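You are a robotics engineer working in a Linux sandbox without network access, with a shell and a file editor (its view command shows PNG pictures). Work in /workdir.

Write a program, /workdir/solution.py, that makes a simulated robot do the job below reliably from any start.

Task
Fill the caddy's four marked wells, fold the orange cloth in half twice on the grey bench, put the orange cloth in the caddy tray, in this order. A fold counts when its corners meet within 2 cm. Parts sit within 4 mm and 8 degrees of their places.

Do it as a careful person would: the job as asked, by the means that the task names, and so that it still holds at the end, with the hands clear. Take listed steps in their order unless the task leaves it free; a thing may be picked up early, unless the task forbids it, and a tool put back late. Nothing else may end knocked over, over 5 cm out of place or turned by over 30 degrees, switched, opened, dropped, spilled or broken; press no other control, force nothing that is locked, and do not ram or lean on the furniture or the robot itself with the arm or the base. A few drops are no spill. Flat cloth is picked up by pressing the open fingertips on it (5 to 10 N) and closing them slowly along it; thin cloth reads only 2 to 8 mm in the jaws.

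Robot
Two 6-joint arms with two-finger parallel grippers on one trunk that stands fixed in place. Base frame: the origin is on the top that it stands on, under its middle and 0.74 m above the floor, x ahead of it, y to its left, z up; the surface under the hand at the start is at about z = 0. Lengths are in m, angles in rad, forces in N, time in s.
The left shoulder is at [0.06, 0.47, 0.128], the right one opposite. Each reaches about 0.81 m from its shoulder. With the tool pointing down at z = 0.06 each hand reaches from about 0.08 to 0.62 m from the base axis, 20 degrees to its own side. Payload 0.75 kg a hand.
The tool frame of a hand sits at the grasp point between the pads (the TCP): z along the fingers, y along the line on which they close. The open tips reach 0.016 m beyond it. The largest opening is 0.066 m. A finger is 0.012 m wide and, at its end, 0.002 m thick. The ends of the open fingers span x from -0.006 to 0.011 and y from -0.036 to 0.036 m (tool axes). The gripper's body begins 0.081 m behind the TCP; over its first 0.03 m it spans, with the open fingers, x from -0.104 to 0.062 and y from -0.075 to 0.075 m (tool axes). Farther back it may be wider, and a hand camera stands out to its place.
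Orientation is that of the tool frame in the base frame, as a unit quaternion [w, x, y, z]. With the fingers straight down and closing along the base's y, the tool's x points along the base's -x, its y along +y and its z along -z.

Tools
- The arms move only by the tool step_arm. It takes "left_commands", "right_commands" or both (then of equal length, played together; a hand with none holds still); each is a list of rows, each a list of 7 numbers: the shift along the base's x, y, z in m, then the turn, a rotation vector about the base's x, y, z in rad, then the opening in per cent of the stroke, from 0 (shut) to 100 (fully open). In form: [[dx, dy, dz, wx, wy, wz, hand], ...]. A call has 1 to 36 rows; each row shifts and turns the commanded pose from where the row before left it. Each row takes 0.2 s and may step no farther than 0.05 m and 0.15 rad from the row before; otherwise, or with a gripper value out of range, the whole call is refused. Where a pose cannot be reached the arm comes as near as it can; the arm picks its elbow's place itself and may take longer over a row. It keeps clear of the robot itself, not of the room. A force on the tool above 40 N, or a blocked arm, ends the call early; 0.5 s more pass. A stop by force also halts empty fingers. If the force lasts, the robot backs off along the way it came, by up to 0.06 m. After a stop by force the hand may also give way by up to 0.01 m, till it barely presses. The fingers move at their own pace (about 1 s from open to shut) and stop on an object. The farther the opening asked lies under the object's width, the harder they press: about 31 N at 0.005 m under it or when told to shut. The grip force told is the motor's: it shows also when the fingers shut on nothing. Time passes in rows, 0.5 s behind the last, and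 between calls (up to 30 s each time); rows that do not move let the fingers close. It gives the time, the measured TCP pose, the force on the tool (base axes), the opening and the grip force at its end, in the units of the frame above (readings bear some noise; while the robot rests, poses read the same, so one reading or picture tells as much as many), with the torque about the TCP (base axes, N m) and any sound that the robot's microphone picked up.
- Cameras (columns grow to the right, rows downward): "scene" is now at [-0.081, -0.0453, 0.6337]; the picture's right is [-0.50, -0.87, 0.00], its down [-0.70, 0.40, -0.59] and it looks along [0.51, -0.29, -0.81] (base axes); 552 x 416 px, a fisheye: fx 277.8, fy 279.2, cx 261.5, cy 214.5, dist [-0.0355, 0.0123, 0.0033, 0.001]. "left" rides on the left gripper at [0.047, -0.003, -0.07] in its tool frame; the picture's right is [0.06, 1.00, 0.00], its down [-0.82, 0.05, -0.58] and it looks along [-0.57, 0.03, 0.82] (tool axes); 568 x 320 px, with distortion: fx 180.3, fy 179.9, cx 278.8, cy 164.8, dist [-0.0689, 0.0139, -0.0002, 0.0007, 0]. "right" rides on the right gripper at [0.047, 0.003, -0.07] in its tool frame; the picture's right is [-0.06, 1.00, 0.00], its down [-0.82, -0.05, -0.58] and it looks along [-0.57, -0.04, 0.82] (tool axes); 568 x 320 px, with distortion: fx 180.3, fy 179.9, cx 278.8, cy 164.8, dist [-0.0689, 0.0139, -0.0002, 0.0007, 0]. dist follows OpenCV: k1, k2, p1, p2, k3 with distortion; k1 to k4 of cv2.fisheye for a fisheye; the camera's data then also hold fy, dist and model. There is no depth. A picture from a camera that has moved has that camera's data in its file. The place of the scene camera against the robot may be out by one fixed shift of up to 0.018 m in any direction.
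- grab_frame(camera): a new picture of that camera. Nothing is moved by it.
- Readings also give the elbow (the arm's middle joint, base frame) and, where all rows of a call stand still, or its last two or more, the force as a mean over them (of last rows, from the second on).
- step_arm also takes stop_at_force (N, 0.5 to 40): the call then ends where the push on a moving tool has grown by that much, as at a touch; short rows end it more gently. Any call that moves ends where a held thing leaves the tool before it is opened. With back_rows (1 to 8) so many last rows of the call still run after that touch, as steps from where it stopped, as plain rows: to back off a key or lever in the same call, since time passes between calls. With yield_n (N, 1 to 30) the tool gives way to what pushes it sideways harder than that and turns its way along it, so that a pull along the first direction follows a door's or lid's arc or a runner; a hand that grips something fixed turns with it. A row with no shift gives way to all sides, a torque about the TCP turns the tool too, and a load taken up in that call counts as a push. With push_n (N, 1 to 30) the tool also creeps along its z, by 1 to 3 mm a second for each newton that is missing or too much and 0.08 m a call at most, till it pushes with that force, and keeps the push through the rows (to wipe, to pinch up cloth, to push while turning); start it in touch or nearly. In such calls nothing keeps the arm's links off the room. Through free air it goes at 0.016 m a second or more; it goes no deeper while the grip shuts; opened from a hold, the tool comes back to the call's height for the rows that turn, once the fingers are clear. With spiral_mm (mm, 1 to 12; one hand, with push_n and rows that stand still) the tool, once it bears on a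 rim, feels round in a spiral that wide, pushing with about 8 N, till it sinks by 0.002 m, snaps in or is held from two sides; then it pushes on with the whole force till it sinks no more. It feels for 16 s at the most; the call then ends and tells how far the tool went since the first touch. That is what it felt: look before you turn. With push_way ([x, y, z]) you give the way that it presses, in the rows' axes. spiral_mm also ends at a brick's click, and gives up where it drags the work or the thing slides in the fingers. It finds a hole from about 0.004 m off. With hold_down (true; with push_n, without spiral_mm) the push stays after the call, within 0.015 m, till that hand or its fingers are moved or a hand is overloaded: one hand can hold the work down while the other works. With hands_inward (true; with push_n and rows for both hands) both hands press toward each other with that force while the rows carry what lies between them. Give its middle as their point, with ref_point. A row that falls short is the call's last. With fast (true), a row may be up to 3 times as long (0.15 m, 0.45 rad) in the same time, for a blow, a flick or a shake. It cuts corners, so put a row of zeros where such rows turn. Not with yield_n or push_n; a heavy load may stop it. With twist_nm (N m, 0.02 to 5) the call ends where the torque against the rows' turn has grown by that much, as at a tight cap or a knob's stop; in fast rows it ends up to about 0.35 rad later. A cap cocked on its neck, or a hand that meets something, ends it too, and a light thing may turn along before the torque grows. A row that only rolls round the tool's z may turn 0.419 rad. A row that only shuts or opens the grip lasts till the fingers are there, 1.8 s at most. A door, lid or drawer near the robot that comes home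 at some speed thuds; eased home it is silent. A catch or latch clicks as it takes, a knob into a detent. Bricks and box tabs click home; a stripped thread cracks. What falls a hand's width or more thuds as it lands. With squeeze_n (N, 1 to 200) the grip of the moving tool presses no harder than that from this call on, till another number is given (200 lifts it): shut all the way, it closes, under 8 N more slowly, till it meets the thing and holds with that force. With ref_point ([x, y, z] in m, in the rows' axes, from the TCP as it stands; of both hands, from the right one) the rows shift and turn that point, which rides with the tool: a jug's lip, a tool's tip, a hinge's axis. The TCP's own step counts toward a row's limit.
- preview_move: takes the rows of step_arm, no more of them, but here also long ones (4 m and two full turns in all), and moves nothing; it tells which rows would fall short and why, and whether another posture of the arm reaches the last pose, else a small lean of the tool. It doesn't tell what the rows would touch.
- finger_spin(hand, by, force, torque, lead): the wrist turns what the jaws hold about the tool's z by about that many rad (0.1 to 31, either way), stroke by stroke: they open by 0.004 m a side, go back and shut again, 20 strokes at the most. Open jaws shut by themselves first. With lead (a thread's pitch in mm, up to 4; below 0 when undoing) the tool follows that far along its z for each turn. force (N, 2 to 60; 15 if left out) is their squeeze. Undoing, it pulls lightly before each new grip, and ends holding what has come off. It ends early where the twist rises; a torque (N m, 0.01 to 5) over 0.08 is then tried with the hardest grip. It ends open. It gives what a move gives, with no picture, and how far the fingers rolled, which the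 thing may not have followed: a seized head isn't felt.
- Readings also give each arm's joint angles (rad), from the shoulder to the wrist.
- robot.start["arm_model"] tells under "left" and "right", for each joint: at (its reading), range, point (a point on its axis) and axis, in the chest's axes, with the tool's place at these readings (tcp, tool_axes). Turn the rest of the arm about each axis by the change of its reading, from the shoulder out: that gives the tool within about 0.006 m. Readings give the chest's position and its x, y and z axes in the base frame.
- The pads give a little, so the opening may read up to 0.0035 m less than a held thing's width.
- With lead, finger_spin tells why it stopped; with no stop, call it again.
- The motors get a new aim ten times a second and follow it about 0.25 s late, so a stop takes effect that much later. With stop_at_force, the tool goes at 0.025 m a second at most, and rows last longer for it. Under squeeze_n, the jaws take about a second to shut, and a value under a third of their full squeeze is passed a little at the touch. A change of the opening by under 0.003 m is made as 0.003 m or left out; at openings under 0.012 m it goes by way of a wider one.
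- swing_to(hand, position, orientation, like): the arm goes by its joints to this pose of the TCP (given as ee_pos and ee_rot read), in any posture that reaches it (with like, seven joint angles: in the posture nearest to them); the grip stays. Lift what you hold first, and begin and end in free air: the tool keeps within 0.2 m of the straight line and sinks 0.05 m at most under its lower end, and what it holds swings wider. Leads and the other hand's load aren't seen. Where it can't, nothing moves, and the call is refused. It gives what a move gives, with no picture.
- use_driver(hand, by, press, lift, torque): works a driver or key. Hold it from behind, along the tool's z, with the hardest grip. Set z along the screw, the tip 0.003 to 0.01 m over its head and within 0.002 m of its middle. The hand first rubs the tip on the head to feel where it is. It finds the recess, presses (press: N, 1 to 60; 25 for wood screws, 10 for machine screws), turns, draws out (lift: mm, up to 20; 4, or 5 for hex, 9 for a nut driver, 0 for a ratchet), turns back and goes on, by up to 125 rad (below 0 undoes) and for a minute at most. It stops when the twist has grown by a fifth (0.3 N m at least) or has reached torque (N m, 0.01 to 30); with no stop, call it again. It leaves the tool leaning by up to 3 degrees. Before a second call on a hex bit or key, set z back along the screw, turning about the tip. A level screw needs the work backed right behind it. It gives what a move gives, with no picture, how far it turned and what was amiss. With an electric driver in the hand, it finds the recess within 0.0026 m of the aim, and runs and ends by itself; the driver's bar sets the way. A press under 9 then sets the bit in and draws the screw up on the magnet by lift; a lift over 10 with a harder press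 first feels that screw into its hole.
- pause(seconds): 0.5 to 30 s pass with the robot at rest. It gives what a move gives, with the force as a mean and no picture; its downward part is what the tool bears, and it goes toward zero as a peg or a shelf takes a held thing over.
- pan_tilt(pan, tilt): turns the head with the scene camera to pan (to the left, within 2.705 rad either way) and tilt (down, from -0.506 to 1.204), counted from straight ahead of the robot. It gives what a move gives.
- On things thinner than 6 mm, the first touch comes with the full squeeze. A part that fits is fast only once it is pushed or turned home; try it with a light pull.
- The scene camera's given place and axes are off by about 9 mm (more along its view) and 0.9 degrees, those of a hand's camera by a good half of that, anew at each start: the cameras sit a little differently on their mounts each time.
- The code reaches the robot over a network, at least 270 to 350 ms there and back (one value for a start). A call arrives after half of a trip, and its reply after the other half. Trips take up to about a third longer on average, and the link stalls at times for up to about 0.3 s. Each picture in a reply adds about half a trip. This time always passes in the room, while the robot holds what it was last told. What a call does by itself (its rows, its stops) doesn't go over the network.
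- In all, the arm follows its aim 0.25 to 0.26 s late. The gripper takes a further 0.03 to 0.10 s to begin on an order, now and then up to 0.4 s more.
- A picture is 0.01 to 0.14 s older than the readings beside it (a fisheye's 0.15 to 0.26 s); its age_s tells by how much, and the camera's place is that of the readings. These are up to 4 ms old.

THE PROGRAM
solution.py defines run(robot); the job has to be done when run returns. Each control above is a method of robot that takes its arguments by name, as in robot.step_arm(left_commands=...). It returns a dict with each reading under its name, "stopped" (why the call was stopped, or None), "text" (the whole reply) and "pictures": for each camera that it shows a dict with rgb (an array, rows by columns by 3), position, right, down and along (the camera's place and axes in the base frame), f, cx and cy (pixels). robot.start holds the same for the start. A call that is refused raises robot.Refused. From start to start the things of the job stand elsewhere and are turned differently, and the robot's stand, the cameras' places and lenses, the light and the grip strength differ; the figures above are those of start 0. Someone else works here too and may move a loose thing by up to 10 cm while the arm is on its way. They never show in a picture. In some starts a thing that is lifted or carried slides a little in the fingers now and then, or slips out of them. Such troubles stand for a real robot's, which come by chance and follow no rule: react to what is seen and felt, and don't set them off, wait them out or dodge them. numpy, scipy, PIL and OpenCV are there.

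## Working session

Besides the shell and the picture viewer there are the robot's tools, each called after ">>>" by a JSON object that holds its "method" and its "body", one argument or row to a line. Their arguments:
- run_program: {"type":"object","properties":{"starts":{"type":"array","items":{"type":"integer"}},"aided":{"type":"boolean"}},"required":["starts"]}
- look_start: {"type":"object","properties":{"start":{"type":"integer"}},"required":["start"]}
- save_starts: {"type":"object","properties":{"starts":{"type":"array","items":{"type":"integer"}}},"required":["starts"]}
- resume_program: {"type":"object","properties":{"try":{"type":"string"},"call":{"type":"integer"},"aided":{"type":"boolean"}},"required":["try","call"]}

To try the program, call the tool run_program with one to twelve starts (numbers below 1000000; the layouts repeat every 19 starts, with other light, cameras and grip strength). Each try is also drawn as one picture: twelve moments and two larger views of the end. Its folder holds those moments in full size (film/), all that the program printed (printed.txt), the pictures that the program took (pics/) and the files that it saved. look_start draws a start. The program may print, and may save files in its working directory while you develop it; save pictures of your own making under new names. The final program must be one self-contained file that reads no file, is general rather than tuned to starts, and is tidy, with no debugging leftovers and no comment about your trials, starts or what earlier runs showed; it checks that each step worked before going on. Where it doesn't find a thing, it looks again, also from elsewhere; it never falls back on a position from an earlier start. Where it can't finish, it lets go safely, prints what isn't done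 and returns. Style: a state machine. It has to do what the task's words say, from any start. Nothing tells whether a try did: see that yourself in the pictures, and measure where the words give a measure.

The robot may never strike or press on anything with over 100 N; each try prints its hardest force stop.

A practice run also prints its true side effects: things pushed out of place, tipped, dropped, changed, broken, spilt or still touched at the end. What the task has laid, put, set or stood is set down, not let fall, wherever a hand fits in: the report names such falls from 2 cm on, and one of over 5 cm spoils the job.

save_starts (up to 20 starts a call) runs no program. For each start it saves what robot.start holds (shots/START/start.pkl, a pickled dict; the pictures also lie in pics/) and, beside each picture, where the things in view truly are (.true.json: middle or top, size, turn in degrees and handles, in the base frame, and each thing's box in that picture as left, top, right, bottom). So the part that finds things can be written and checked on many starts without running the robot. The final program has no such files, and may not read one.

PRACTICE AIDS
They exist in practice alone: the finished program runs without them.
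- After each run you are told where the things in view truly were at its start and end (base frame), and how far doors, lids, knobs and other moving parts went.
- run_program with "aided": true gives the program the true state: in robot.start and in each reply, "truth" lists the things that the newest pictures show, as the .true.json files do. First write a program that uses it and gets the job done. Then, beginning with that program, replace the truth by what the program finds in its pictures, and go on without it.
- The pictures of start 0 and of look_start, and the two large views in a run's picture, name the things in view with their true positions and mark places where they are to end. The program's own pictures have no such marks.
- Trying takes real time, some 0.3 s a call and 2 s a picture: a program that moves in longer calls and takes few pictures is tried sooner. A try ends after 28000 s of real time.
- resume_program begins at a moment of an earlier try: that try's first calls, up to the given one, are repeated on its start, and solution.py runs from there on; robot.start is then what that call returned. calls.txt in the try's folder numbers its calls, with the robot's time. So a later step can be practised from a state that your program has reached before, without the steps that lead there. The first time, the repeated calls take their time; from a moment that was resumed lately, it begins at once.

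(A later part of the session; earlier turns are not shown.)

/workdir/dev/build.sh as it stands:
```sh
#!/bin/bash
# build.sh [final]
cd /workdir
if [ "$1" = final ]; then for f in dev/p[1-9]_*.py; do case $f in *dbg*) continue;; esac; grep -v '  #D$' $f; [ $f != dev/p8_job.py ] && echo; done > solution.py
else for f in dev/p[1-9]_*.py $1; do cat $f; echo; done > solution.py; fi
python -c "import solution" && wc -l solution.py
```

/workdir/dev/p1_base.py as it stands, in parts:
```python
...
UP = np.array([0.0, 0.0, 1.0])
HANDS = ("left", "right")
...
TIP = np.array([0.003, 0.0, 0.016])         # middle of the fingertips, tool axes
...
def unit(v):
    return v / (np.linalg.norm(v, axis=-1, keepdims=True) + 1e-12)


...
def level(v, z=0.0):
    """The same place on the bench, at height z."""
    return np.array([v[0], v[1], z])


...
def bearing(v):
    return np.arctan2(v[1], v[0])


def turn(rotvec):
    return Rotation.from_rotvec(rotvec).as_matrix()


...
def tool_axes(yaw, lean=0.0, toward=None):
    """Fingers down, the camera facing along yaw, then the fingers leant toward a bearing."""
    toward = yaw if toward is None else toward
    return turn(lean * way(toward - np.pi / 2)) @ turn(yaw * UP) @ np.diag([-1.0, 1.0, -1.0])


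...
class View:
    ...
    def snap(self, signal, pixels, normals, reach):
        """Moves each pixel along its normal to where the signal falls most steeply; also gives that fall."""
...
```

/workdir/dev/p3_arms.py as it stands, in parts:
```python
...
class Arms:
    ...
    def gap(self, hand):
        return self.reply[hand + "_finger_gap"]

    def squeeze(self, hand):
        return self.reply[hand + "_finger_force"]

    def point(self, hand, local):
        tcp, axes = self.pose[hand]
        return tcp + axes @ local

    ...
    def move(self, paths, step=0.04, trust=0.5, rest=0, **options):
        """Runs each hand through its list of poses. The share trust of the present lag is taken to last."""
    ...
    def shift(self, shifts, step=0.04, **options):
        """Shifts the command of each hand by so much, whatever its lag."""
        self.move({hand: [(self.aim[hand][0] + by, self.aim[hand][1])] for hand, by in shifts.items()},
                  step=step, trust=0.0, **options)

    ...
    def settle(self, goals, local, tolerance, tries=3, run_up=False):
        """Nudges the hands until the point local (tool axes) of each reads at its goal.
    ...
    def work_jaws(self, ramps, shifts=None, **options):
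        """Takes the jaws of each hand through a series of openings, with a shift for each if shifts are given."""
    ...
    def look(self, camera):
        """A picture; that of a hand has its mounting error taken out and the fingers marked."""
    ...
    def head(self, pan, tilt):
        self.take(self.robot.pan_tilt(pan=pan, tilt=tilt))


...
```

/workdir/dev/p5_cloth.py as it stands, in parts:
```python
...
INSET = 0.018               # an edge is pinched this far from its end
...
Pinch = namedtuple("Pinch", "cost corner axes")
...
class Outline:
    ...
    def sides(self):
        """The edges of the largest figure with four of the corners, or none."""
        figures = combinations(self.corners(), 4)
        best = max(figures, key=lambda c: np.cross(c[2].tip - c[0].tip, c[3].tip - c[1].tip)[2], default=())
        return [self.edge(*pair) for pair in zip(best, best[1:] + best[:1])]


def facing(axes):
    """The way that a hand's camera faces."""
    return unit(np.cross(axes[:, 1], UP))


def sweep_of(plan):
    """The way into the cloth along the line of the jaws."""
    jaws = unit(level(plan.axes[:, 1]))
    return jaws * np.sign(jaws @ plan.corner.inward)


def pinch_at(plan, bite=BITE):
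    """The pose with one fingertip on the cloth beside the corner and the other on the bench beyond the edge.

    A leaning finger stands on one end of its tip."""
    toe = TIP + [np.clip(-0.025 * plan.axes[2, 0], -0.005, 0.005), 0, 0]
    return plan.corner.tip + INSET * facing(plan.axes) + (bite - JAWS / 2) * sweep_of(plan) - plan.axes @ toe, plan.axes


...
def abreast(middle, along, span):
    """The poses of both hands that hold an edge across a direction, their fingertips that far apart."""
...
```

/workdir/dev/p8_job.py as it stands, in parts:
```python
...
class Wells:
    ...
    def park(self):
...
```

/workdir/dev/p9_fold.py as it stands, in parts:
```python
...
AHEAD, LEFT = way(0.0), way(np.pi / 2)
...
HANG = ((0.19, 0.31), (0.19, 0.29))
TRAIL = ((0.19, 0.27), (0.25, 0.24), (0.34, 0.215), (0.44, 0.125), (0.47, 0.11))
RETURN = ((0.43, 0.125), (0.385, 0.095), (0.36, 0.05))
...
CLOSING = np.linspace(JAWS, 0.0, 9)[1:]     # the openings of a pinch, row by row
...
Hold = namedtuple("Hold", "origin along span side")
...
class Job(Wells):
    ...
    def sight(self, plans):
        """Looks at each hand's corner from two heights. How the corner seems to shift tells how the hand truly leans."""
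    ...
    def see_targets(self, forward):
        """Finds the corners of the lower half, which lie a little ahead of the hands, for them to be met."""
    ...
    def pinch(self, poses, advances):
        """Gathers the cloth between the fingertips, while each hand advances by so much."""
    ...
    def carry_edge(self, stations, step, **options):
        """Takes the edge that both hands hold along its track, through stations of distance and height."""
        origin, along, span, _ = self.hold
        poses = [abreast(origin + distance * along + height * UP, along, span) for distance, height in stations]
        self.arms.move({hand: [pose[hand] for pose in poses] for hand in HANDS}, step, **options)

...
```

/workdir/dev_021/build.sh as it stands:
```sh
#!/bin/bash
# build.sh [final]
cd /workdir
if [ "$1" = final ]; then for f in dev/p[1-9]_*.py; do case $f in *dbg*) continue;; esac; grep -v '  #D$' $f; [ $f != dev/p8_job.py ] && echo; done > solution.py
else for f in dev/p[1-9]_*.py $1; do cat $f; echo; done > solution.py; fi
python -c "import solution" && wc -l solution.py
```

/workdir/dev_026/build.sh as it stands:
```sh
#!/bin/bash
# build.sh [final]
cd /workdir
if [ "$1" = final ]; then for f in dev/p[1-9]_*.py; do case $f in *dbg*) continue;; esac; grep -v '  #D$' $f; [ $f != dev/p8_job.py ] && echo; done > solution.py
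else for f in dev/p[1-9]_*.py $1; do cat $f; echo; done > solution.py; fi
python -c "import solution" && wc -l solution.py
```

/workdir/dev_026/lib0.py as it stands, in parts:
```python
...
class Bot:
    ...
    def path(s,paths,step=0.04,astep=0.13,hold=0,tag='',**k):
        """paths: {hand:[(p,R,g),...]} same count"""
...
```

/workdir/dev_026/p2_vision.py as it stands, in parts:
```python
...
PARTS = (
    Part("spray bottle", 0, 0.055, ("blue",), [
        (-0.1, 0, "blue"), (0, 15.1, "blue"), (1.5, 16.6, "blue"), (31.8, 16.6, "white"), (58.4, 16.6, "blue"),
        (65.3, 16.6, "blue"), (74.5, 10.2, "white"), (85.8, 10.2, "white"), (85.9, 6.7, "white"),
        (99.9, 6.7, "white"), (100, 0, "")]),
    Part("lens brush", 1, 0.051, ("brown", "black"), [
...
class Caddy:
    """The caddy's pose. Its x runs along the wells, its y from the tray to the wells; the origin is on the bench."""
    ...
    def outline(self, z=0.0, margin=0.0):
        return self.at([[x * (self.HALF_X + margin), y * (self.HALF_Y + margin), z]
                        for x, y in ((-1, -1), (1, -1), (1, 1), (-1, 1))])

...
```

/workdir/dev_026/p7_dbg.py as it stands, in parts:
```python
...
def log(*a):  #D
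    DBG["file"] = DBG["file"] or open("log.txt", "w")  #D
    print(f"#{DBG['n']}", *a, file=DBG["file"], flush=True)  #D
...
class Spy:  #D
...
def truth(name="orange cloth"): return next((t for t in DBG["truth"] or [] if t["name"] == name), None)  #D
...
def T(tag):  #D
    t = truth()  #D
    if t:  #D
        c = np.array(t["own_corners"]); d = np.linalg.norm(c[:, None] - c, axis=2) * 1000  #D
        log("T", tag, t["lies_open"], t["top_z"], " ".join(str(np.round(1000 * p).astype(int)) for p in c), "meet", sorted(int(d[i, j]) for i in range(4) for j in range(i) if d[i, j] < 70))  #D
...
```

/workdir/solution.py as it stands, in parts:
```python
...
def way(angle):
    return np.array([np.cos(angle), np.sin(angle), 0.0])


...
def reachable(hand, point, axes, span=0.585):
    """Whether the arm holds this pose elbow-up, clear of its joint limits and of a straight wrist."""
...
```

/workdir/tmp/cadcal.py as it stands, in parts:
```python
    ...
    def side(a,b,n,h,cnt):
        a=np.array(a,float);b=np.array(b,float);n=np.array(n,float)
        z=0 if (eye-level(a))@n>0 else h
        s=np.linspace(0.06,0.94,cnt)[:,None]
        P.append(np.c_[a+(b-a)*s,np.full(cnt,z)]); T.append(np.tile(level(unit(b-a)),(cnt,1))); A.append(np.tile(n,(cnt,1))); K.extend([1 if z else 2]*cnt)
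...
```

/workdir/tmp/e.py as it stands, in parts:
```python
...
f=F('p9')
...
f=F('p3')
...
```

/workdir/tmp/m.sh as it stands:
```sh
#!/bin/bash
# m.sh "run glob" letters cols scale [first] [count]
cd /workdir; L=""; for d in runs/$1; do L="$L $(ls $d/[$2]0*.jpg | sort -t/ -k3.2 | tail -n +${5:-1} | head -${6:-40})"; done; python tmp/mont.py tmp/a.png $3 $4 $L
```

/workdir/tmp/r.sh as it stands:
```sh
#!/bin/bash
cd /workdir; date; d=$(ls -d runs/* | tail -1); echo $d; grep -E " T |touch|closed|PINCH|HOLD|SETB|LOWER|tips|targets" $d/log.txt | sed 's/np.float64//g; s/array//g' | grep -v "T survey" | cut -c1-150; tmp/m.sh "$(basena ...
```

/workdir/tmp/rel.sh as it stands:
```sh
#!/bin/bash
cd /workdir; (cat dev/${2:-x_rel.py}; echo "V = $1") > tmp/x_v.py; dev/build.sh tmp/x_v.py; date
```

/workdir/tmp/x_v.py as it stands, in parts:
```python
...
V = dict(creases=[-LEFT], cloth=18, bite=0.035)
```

View /workdir/tmp/a.png

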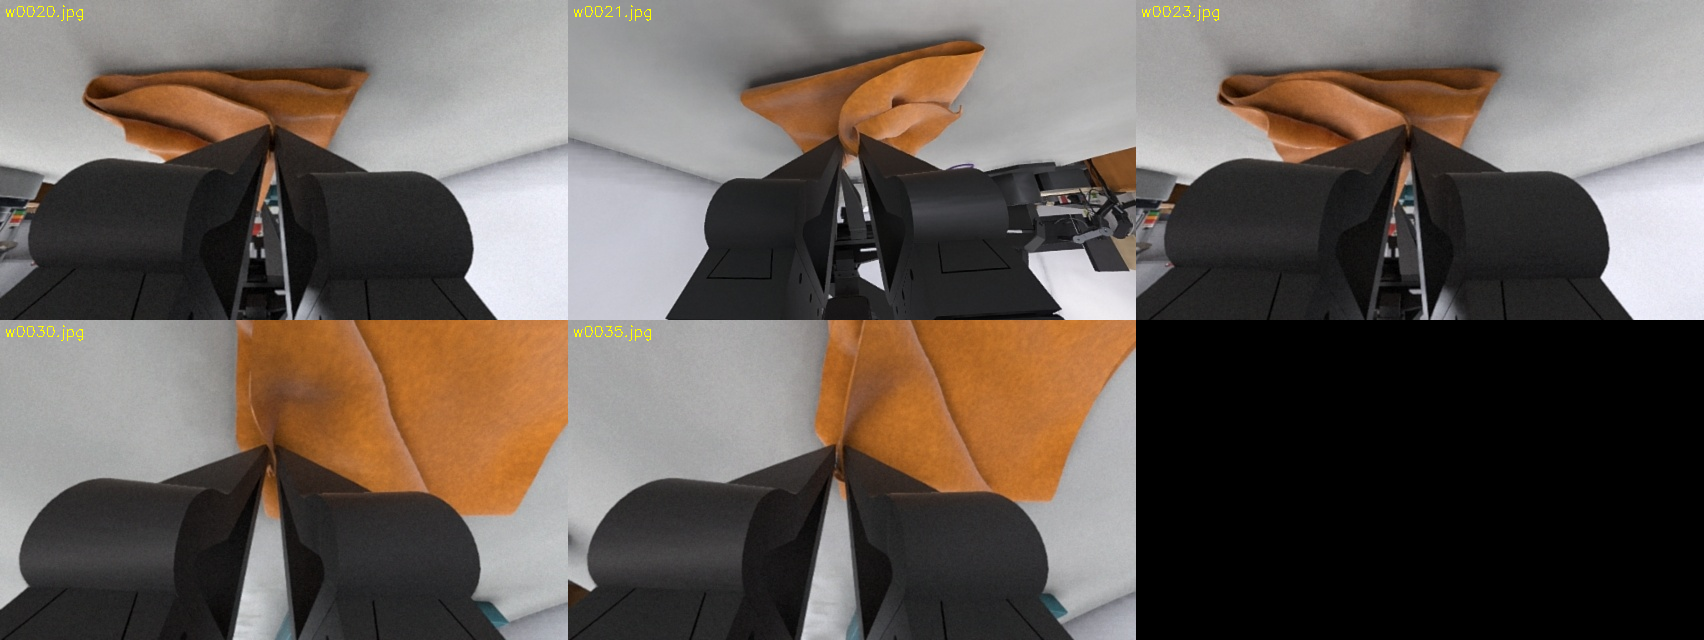

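```bash
cd /workdir; python - <<'EOF'
import cv2,glob,re,numpy as np
ims=[]
for d in ['038_start7','039_start3','039_start5','039_start6','039_start8','039_start2']:
    L=[l for l in open(f'runs/{d}/log.txt') if ' T FOLD2' in l]
    n=int(L[-1].split()[0][1:])
    fs=[f for f in sorted(glob.glob(f'runs/{d}/w0*.jpg')) if n-3<=int(f[-8:-4])<=n]
    im=cv2.imread(fs[0]); im=cv2.resize(im[0:190,110:460],None,fx=2.4,fy=2.4,interpolation=cv2.INTER_CUBIC)
    cv2.putText(im,d,(5,20),0,0.7,(0,255,255),2); ims.append(im)
cv2.imwrite('tmp/a.png',np.vstack([np.hstack(ims[i:i+2]) for i in (0,2,4)]))
EOF
```

```text
(no output)
```

View /workdir/tmp/a.png

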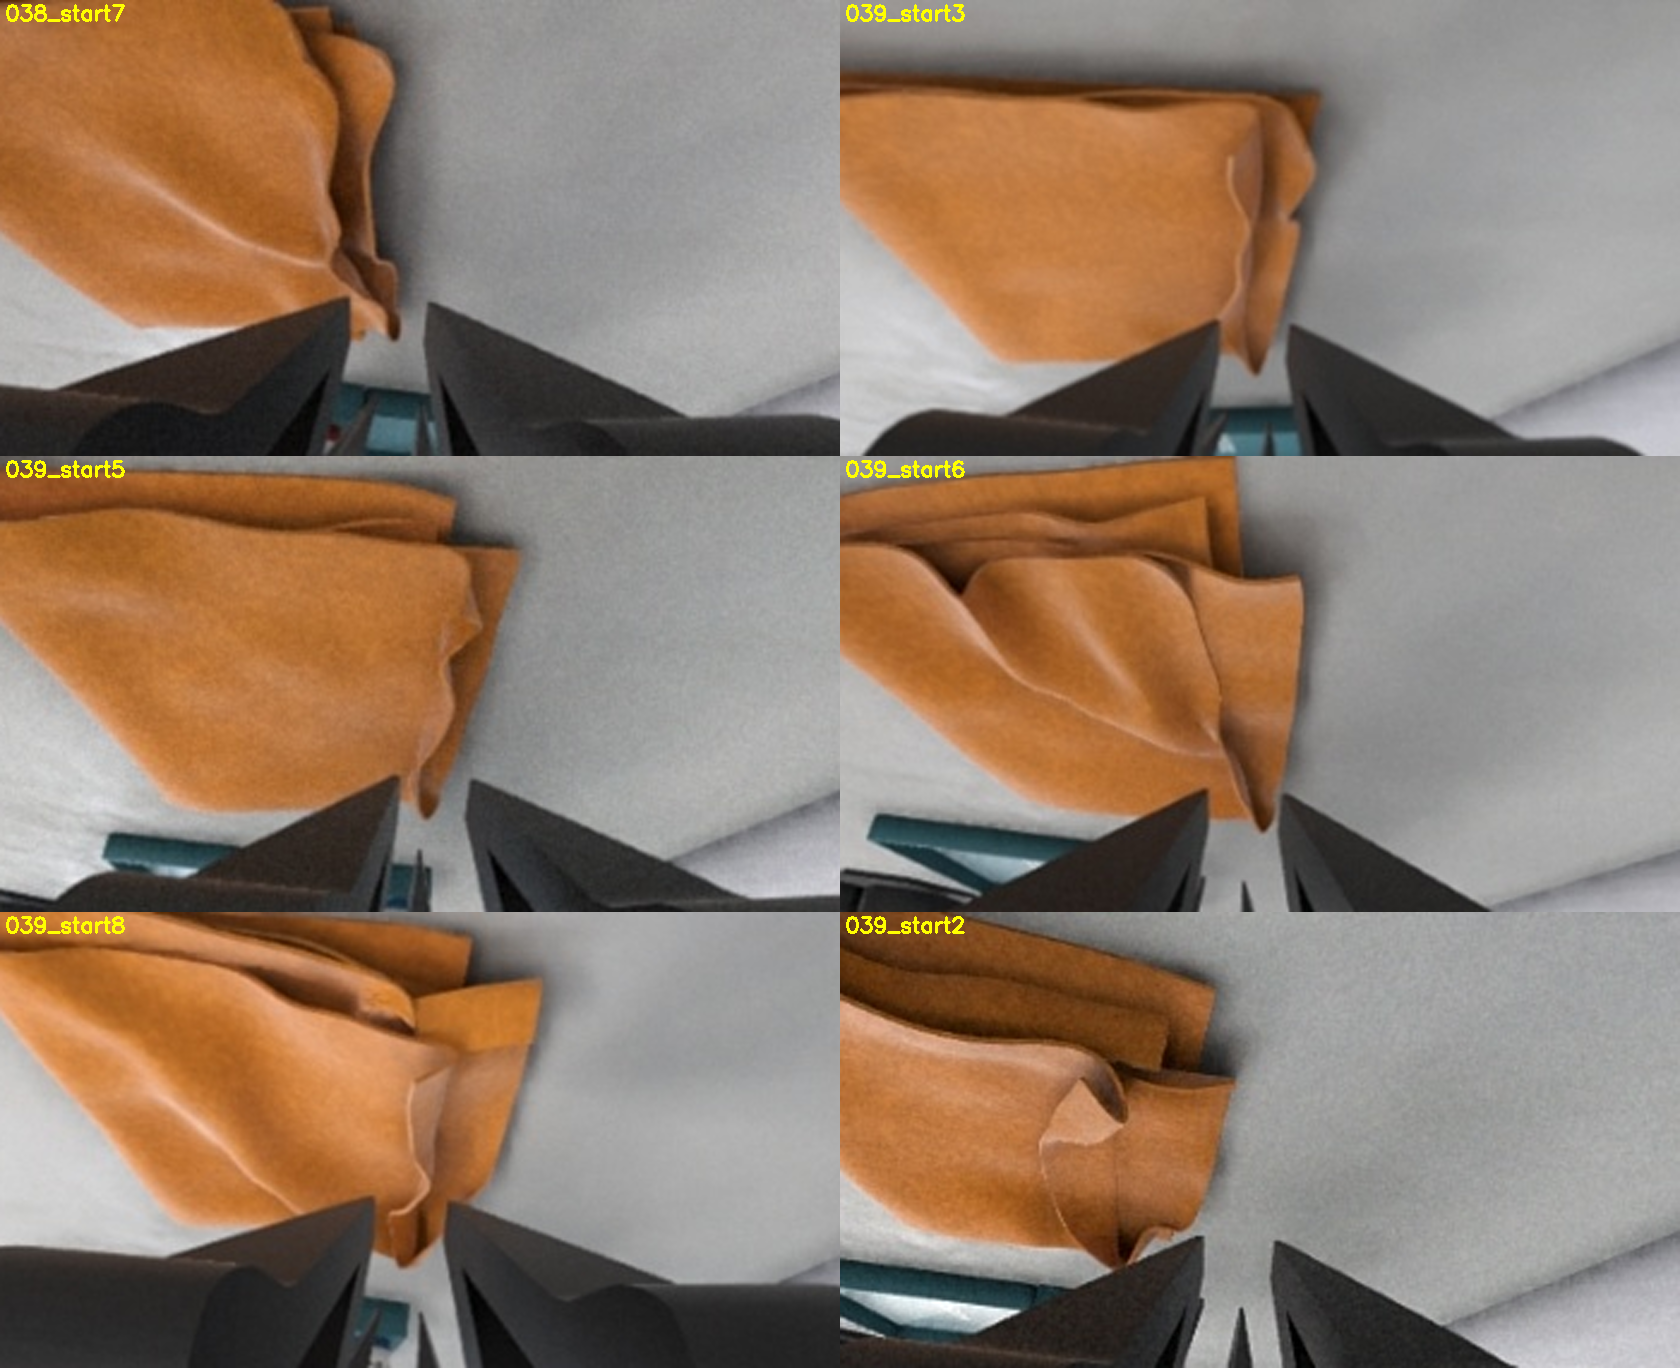

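```bash
cd /workdir; cat > dev/x_c.py <<'EOF'
class X(Job):
    def begin(self):
        self.park(); self.arms.head(0.0, 1.0); self.arms.look("scene")
        c, t = np.array(truth("teal caddy")["centre"]), np.array(truth("caddy tray")["top"])
        self.caddy = Caddy(level(c), turn((bearing(c - t) - np.pi / 2) * UP)); self.seated = set(PARTS)
        self.creases = V.get("creases", []); self.tries["cloth"] = V.get("cloth", 7); self.tries["setback"] = 9
        return self.survey_cloth

    def judge_strip(self):
        global JAWS, CLOSING
        arms = self.arms
        end = min(self.outline.sides(), key=lambda side: side.out[0])
        poses = abreast(end.middle, AHEAD, 0.085)
        self.plans = {hand: Pinch(0.0, corner, poses[hand][1]) for hand, corner in zip(HANDS, (end.left, end.right))}
        plans = self.sight(self.plans)
        T("before")
        JAWS = V["jaws"]; CLOSING = np.linspace(JAWS, 0, 9)[1:]; bite = V["bite"]
        self.pinch({hand: pinch_at(plan, bite) for hand, plan in plans.items()},
                   {hand: V.get("adv", 1.0) * JAWS / 2 * sweep_of(plan) - V.get("pull", 0.003) * facing(plan.axes) for hand, plan in plans.items()})
        T("pinched")
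        for h in HANDS: snap(arms.look(h), "w")
        spots = {hand: level(arms.point(hand, TIP)) for hand in HANDS}
        self.insets = {hand: (spots[hand] - plan.corner.tip) @ facing(plan.axes) for hand, plan in plans.items()}
        arms.shift({hand: 0.035 * UP + 0.02 * sweep_of(plan) for hand, plan in plans.items()}, 0.015)
        span = np.linalg.norm(spots["left"] - spots["right"])
        T("peeled"); log("PINCH", round(1000 * span), self.insets, [(arms.gap(h), arms.squeeze(h)) for h in HANDS])
        snap(arms.look("left"), "w")
        self.hold = Hold(self.lane * LEFT, AHEAD, span + V.get("slack", 0.0), 1)
        less = bite - 0.035
        self.carry_edge([(0.33, 0.18)], 0.025)
        self.carry_edge(np.array(HANG) - [0, less], 0.035, rest=6); T("hang")
        tr = np.array(TRAIL) - np.outer([0, 0, 0.2, 0.6, 0.6], [less, 0]) - np.outer([1, 1, 1, 0.6, 0.6], [0, less])
        self.carry_edge(tr[:3], 0.02); T("touchdown")
        self.carry_edge(tr[3:], 0.02); T("trailed")
        self.hold = self.hold._replace(span=span)
        self.carry_edge(np.array(RETURN) + np.outer([-0.3, 0, 0.3], [less, 0]) - np.outer([0.6, 0.5, 0], [0, less]), 0.02); T("short")
        snap(arms.look("left"), "w")
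        self.see_targets(-AHEAD)
        across = unit(self.targets["left"].tip - self.targets["right"].tip)
        middle = self.targets["left"].tip - (self.insets["left"] + span / 2 + V.get("inward", 0.0)) * across
        self.hold = Hold(middle, np.cross(across, UP), span, 1)
        u, fw = V["unroll"], -self.hold.along
        self.carry_edge([(u - V.get("back", 0.0), 0.045), (u, V.get("low", 0.018))], 0.01, trust=1.0)
        arms.settle({hand: arms.aim[hand][0] for hand in HANDS}, np.zeros(3), np.array([0.002, 0.002, 0.004]))
        T("down"); log("  tips", [arms.point(h, TIP) for h in HANDS]); snap(arms.look("left"), "w")
        arms.work_jaws({hand: np.linspace(0.01, 0.06, 6) for hand in HANDS}, {hand: np.tile(0.005 * fw, (6, 1)) for hand in HANDS})
        T("opened")
        arms.shift({h: 0.06 * UP for h in HANDS}, 0.03); T("FOLD2")
        for h in HANDS: snap(arms.look(h), "w")
        self.park(); snap(arms.look("scene"), "v")
        return None
def run(robot):
    x = X(Spy(robot)); x.run(x.begin)
EOF
tmp/rel.sh "dict(creases=[-LEFT], cloth=18, jaws=0.055, bite=0.065, unroll=0.058, back=0.01)" x_c.py
```

```text
2021 solution.py
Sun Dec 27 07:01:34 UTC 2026
```

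>>> {"method": "resume_program", "body": {
  "try": "031_start7",
  "call": 251,
  "aided": true
}}

```text
start 7: the program ran to its end; ended at 539 s after 40 calls; force stops 0; side effects: none; picture: runs/049_start7/film.png
truly, at the start (base frame, m): teal caddy middle [0.529, -0.148, 0.014], turned 85.0 degrees; small spray bottle middle [0.457, 0.096, 0.05], turned 63.0 degrees; lens brush middle [0.273, -0.11, 0.048], turned 42.0 degrees; swab tube middle [0.235, -0.026, 0.04], turned -132.0 degrees; air duster can middle [0.123, -0.139, 0.05], turned 26.0 degrees; orange cloth middle [0.307, 0.12, 0.019], its own corners [[0.244, 0.206, 0.03], [0.286, 0.12, 0.001], [0.255, 0.084, 0.006], [0.375, 0.183, 0.001]], 26% lying open; grey bench top [0.341, -0.025, 0.0], turned -90.0 degrees; caddy tray top [0.557, -0.151, 0.004], turned 85.0 degrees; white panel meter middle [0.326, -0.36, 0.021], turned -90.0 degrees; black panel meter middle [0.246, -0.36, 0.021], turned -90.0 degrees; grey panel meter middle [0.406, -0.36, 0.021], turned -90.0 degrees; yellow patch lead middle [0.326, 0.434, 0.003]; purple patch lead middle [0.238, 0.434, 0.003]; black pointer knob middle [0.298, -0.438, 0.01], turned -90.0 degrees; red mushroom head middle [0.364, -0.438, 0.013], turned -90.0 degrees; blue pointer knob middle [0.237, -0.438, 0.01], turned -90.0 degrees
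truly, at the end (base frame, m): teal caddy middle [0.528, -0.149, 0.014], turned 84.0 degrees; small spray bottle middle [0.423, -0.214, 0.054], turned 43.0 degrees; lens brush middle [0.428, -0.163, 0.052], turned 48.0 degrees; swab tube middle [0.433, -0.117, 0.044], turned -123.0 degrees; air duster can middle [0.437, -0.067, 0.054], turned 7.0 degrees; orange cloth middle [0.347, 0.124, 0.007], its own corners [[0.306, 0.177, 0.004], [0.292, 0.161, 0.004], [0.261, 0.169, 0.001], [0.298, 0.207, 0.003]], 28% lying open; grey bench top [0.341, -0.025, 0.0], turned -90.0 degrees; caddy tray top [0.556, -0.151, 0.004], turned 84.0 degrees; purple network plug middle [0.217, 0.569, 0.007], turned 0.0 degrees; purple patch lead middle [0.238, 0.434, 0.003]; purple network plug middle [0.259, 0.569, 0.007], turned 0.0 degrees; blue pointer knob middle [0.237, -0.438, 0.01], turned -90.0 degrees; black pointer knob middle [0.298, -0.438, 0.01], turned -90.0 degrees; black panel meter middle [0.246, -0.36, 0.021], turned -90.0 degrees; yellow network plug middle [0.305, 0.569, 0.007], turned 0.0 degrees; yellow patch lead middle [0.326, 0.434, 0.003]
```

```bash
cd /workdir; tmp/r.sh wv
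```

```text
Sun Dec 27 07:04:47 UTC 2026
runs/049_start7
#13 T before 0.49 0.018 [252 206   3] [251 205   1] [526 214   6] [520 213  11] meet [2, 7]
#17 touch left [-3.9  3.7  0.9]
#17 touch right [-4.5 -2.6  1.7]
#18 closed left [-3.1 27.8  2.2] 0.0059
#18 closed right [ -6.4 -16.7   3.7] 0.0067
#18 T pinched 0.42 0.026 [314 202   3] [304 201   1] [527 213   5] [521 213  10] meet [7, 10]
#21 T peeled 0.4 0.045 [334 208  24] [312 193   6] [540 216   5] [534 215  10] meet [7, 32]
#21 PINCH 70 {'left': (0.02710580133958452), 'right': (0.029847604790718792)} [(0.004, 32.8), (0.0063, 27.3)]
#24 T hang 0.09 0.283 [194 194 262] [175 187 243] [202 214  41] [204 231  65] meet [27, 29]
#25 T touchdown 0.14 0.211 [330 193 183] [306 182 169] [257 169   1] [292 201   1] meet [29, 47]
#26 T trailed 0.33 0.112 [449 193  90] [429 184  72] [269 169   1] [304 207   3] meet [28, 51]
#27 T short 0.29 0.072 [371 191  50] [351 183  33] [269 169   1] [303 207   3] meet [27, 51, 61]
#30 LOWER 111 [((0.6), (2, ([0, 0, 1]))), ((0.33), (2, ([-25, 109,   1])))]
#33 T down 0.26 0.037 [328 175  16] [307 162   4] [268 168   1] [302 208   3] meet [27, 39, 43, 46, 52, 62]
#33   tips [([0.3323, 0.1549, 0.018 ]), ([0.3479, 0.0871, 0.0172])]
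#35 T opened 0.28 0.03 [306 177   4] [292 161   4] [261 169   1] [298 207   2] meet [21, 31, 32, 45, 46, 53]
#36 T FOLD2 0.28 0.03 [306 177   4] [292 161   4] [261 169   1] [298 207   3] meet [21, 31, 32, 45, 46, 53]
```

View /workdir/tmp/a.png

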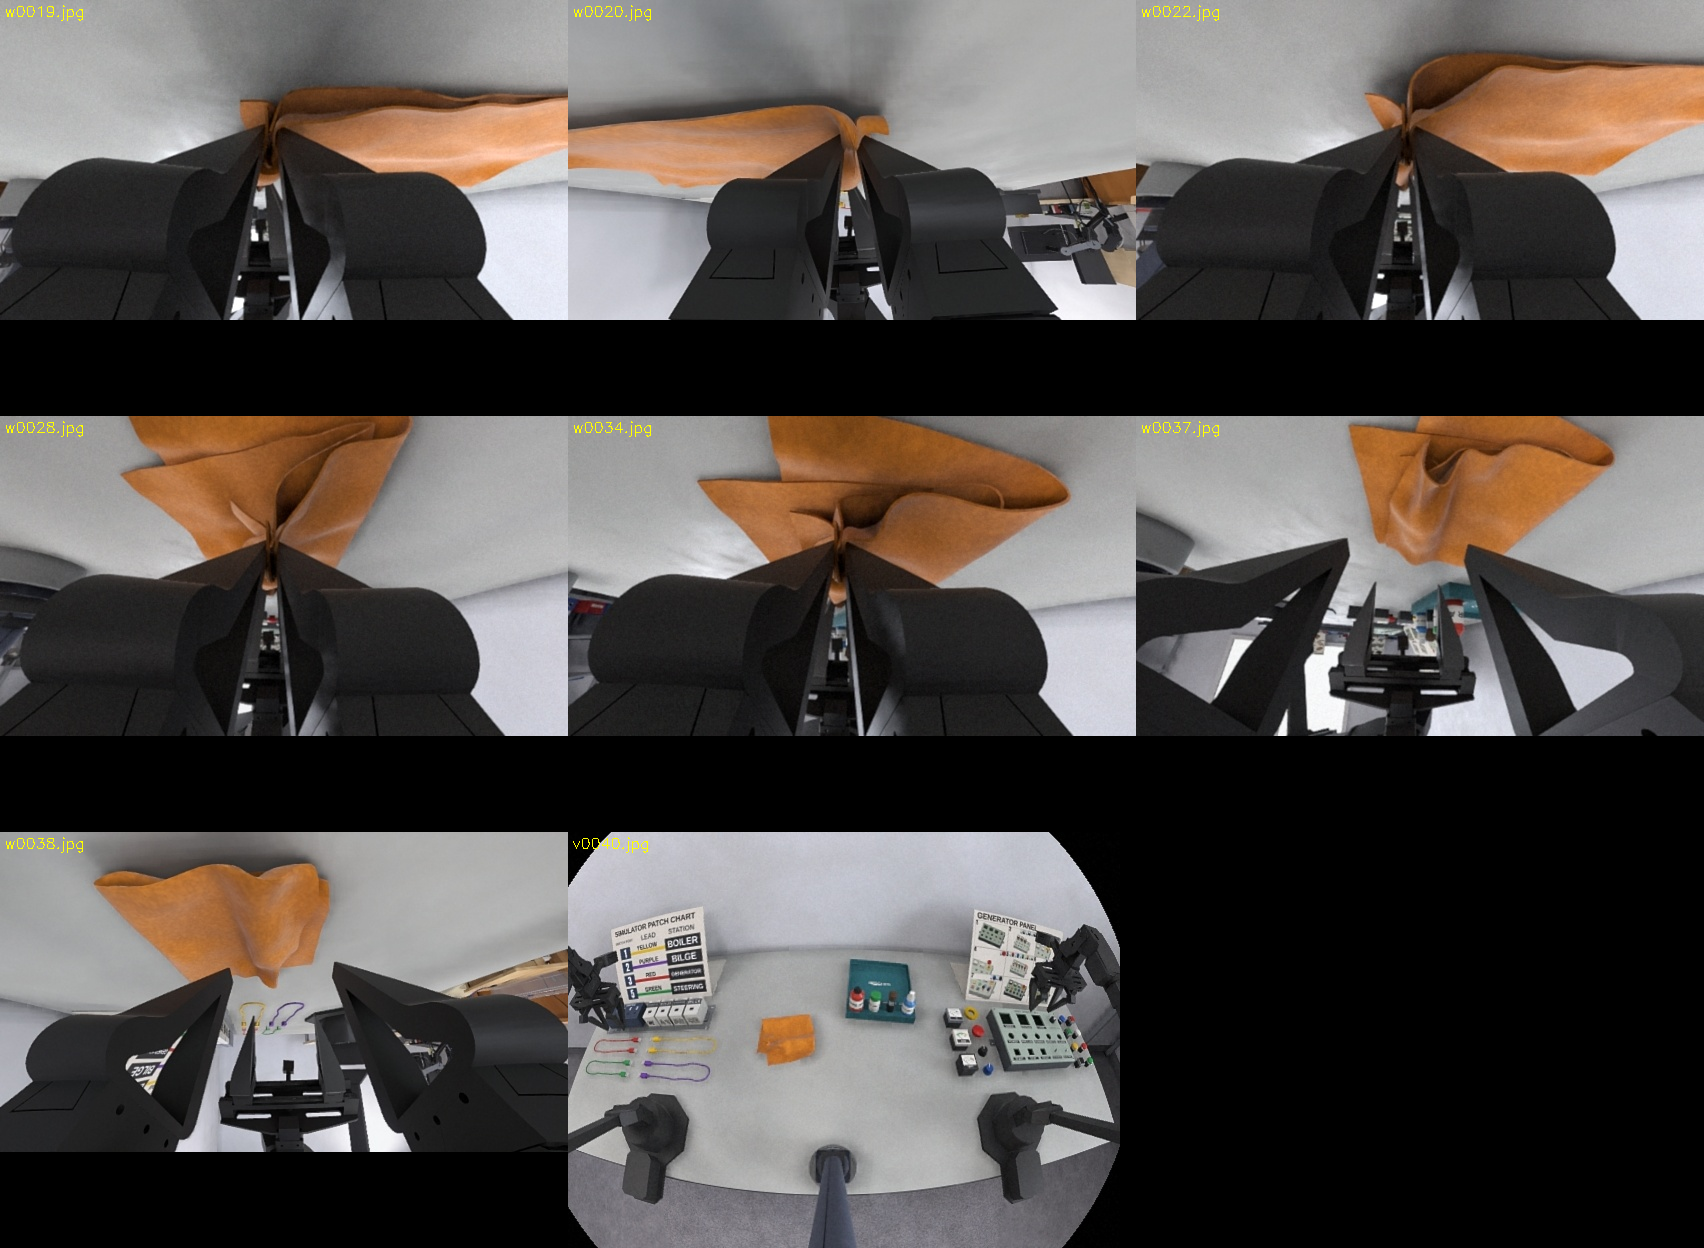

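```bash
cd /workdir; cat > dev/x_air.py <<'EOF'
class X(Job):
    def begin(self):
        self.park(); self.arms.head(0.0, 1.0); self.arms.look("scene")
        c, t = np.array(truth("teal caddy")["centre"]), np.array(truth("caddy tray")["top"])
        self.caddy = Caddy(level(c), turn((bearing(c - t) - np.pi / 2) * UP)); self.seated = set(PARTS)
        self.creases = V.get("creases", []); self.tries["cloth"] = V.get("cloth", 7); self.tries["setback"] = 9
        return self.survey_cloth

    def judge_strip(self):
        global JAWS, CLOSING
        arms = self.arms
        end = min(self.outline.sides(), key=lambda side: side.out[0])
        axes = tool_axes(np.pi / 2, V.get("lean", 0.45))
        plan = self.sight({"right": Pinch(0.0, end.right, axes)})["right"]
        T("before")
        p, a = pinch_at(plan, V["bite"])
        self.pinch({"right": (p + (V["inset"] - INSET) * facing(a), a)}, {"right": JAWS / 2 * sweep_of(plan)})
        T("pinched"); snap(arms.look("right"), "w")
        arms.shift({"right": 0.035 * UP + 0.02 * sweep_of(plan)}, 0.015); T("peeled")
        left = tool_axes(-np.pi / 2, 0.9)
        for x, z in V["stations"]:
            tip = np.array([x, self.lane - 0.04, z])
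            arms.move({"right": [(tip - axes @ TIP, axes)], "left": [(tip + np.array([0, 0.21, 0.04]) - left @ TIP, left)]}, 0.02, rest=8)
            T("hang"); log("  tips", arms.point("right", TIP), arms.gap("right"))
            snap(arms.look("left"), "w"); snap(arms.look("scene"), "v")
        arms.move({"right": [(tip - turn(0.45 * -AHEAD) @ axes @ TIP, turn(0.45 * -AHEAD) @ axes)]}, 0.02, rest=8); T("tilted")
        snap(arms.look("left"), "w"); snap(arms.look("scene"), "v")
        return None
def run(robot):
    x = X(Spy(robot)); x.run(x.begin)
EOF
tmp/rel.sh "dict(creases=[-LEFT], cloth=18, bite=0.035, inset=0.035, stations=[(0.33, 0.12), (0.36, 0.2), (0.30, 0.3)])" x_air.py
```

```text
1998 solution.py
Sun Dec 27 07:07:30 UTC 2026
```

>>> {"method": "resume_program", "body": {
  "try": "031_start7",
  "call": 251,
  "aided": true
}}

```text
start 7: the program ran to its end; ended at 524 s after 29 calls; force stops 0; side effects: kit cloth is still touched; picture: runs/050_start7/film.png
truly, at the start (base frame, m): teal caddy middle [0.529, -0.148, 0.014], turned 85.0 degrees; small spray bottle middle [0.457, 0.096, 0.05], turned 63.0 degrees; lens brush middle [0.273, -0.11, 0.048], turned 42.0 degrees; swab tube middle [0.235, -0.026, 0.04], turned -132.0 degrees; air duster can middle [0.123, -0.139, 0.05], turned 26.0 degrees; orange cloth middle [0.307, 0.12, 0.019], its own corners [[0.244, 0.206, 0.03], [0.286, 0.12, 0.001], [0.255, 0.084, 0.006], [0.375, 0.183, 0.001]], 26% lying open; grey bench top [0.341, -0.025, 0.0], turned -90.0 degrees; caddy tray top [0.557, -0.151, 0.004], turned 85.0 degrees; white panel meter middle [0.326, -0.36, 0.021], turned -90.0 degrees; black panel meter middle [0.246, -0.36, 0.021], turned -90.0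 degrees; grey panel meter middle [0.406, -0.36, 0.021], turned -90.0 degrees; yellow patch lead middle [0.326, 0.434, 0.003]; purple patch lead middle [0.238, 0.434, 0.003]; black pointer knob middle [0.298, -0.438, 0.01], turned -90.0 degrees; red mushroom head middle [0.364, -0.438, 0.013], turned -90.0 degrees; blue pointer knob middle [0.237, -0.438, 0.01], turned -90.0 degrees
truly, at the end (base frame, m): teal caddy middle [0.528, -0.149, 0.014], turned 84.0 degrees; small spray bottle middle [0.423, -0.214, 0.054], turned 43.0 degrees; lens brush middle [0.428, -0.163, 0.052], turned 48.0 degrees; swab tube middle [0.433, -0.117, 0.044], turned -123.0 degrees; air duster can middle [0.437, -0.067, 0.054], turned 7.0 degrees; orange cloth middle [0.309, 0.117, 0.185], its own corners [[0.244, 0.133, 0.302], [0.262, 0.091, 0.277], [0.309, 0.171, 0.044], [0.32, 0.169, 0.046]], 10% lying open; grey bench top [0.341, -0.025, 0.0], turned -90.0 degrees; caddy tray top [0.556, -0.151, 0.004], turned 84.0 degrees; yellow patch lead middle [0.326, 0.434, 0.003]; purple patch lead middle [0.238, 0.434, 0.003]; yellow network plug middle [0.305, 0.569, 0.007], turned 0.0 degrees; yellow network plug middle [0.347, 0.569, 0.007], turned 0.0 degrees; purple network plug middle [0.259, 0.569, 0.007], turned 0.0 degrees; purple network plug middle [0.217, 0.569, 0.007], turned 0.0 degrees
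```

```bash
cd /workdir; tmp/r.sh wv
```

```text
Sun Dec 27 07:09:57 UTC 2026
runs/050_start7
#11 T before 0.49 0.018 [252 206   3] [251 205   1] [526 214   6] [520 213  11] meet [2, 7]
#14 touch right [-3.5 -3.2  1.5]
#15 closed right [ -7.  -24.    3.2] 0.0073
#15 T pinched 0.47 0.02 [250 201   6] [251 201   3] [525 211   6] [519 210  11] meet [3, 7]
#17 T peeled 0.45 0.038 [262 186  22] [265 182   1] [535 218   5] [529 217  10] meet [7, 21]
#18 T hang 0.39 0.116 [288 157  97] [283 116  68] [507 218   5] [502 216  10] meet [7, 50]
#18   tips [0.3321 0.0922 0.0983] 0.0038
#21 T hang 0.24 0.216 [309 140 197] [313 104 176] [461 177   6] [459 173  11] meet [6, 41]
#21   tips [0.3646 0.0989 0.1965] 0.0038
#24 T hang 0.1 0.32 [248 134 305] [259  90 284] [306 165  43] [316 163  45] meet [10, 49]
#24   tips [0.3072 0.1032 0.299 ] 0.0038
#27 T tilted 0.1 0.32 [244 134 301] [262  91 277] [311 172  44] [321 169  46] meet [10, 52]
```

View /workdir/tmp/a.png

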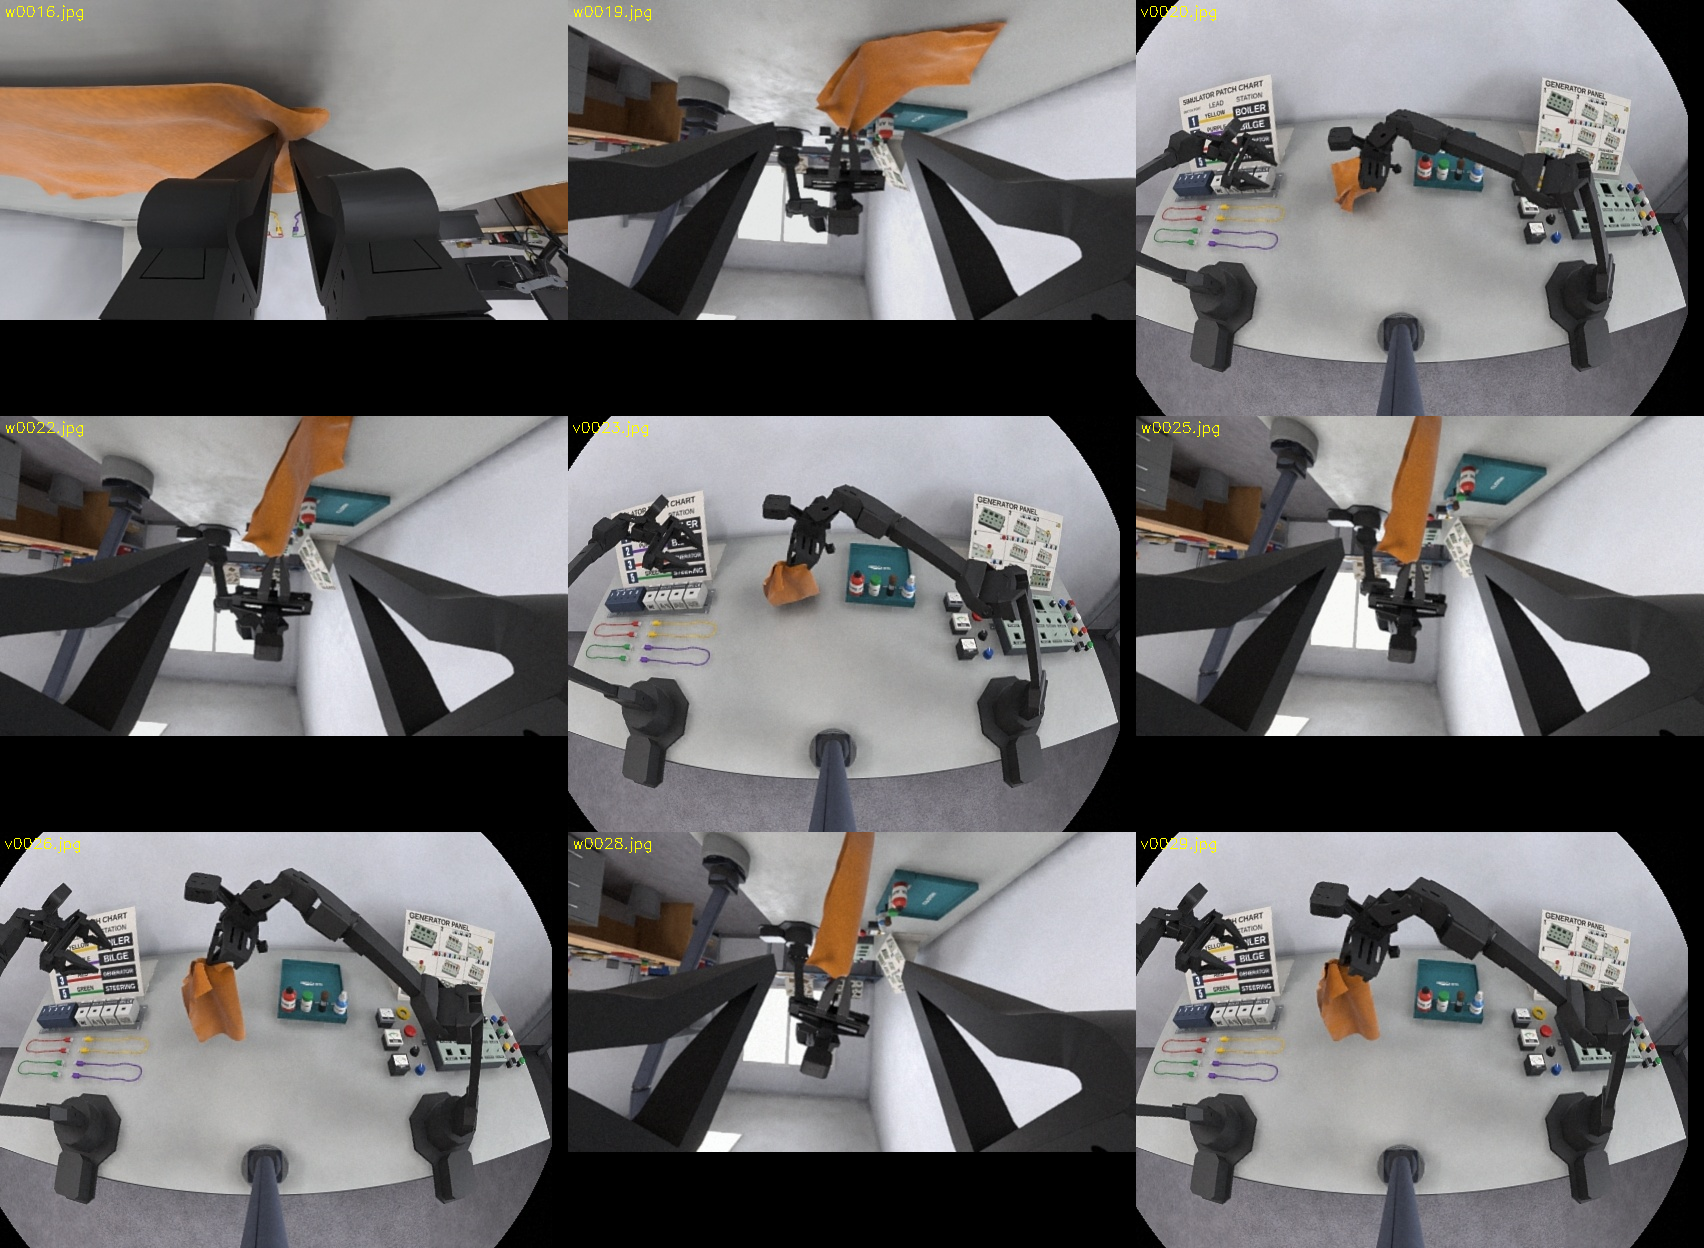

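```bash
cd /workdir; cat > tmp/t5.py <<'EOF'
import sys; sys.path.insert(0,'/workdir')
from solution import *
def pose(beta, phi): 
    return turn(phi*way(np.pi/2)) @ tool_axes(0.0, beta, -np.pi/2)
for y in (0.07,0.14,0.22):
  for x,z in ((0.2,0.02),(0.3,0.02),(0.19,0.29),(0.25,0.24),(0.34,0.2),(0.47,0.11),(0.38,0.09)):
    s=''
    for beta,phi in ((0.87,0),(0.87,0.8),(0.87,1.57),(1.1,0.8),(1.1,1.2),(1.3,1.2),(1.3,1.57),(1.57,1.57)):
        s+=' %d'%reachable('left',np.array([x,y,z]),pose(beta,phi))
    print(y,x,z,s)
print(pose(0.87,0)); print(pose(1.57,1.57))
EOF
python tmp/t5.py
```

```text
0.07 0.2 0.02  0 0 0 0 0 0 0 0
0.07 0.3 0.02  0 1 1 0 0 0 0 0
0.07 0.19 0.29  1 1 0 1 0 0 0 0
0.07 0.25 0.24  1 1 0 1 0 0 0 0
0.07 0.34 0.2  1 1 1 1 1 0 0 0
0.07 0.47 0.11  1 1 0 1 1 0 0 0
0.07 0.38 0.09  1 1 1 1 1 0 0 0
0.14 0.2 0.02  0 1 1 0 0 0 0 0
0.14 0.3 0.02  0 1 1 0 1 0 0 0
0.14 0.19 0.29  1 1 0 1 1 0 0 0
0.14 0.25 0.24  1 1 1 1 1 0 0 0
0.14 0.34 0.2  1 1 1 1 1 0 0 0
0.14 0.47 0.11  1 1 1 1 1 0 0 0
0.14 0.38 0.09  1 1 1 1 1 0 0 0
0.22 0.2 0.02  0 1 1 0 1 0 0 0
0.22 0.3 0.02  1 1 1 1 1 1 1 0
0.22 0.19 0.29  1 1 1 1 1 0 0 0
0.22 0.25 0.24  1 1 1 1 1 1 0 0
0.22 0.34 0.2  1 1 1 1 1 1 0 0
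0.22 0.47 0.11  1 1 1 1 1 1 1 0
0.22 0.38 0.09  1 1 1 1 1 1 1 0
[[-1.      0.      0.    ]
 [-0.      0.6448 -0.7643]
 [-0.     -0.7643 -0.6448]]
[[-0.0008 -1.     -0.0008]
 [-0.      0.0008 -1.    ]
 [ 1.     -0.0008 -0.    ]]
```

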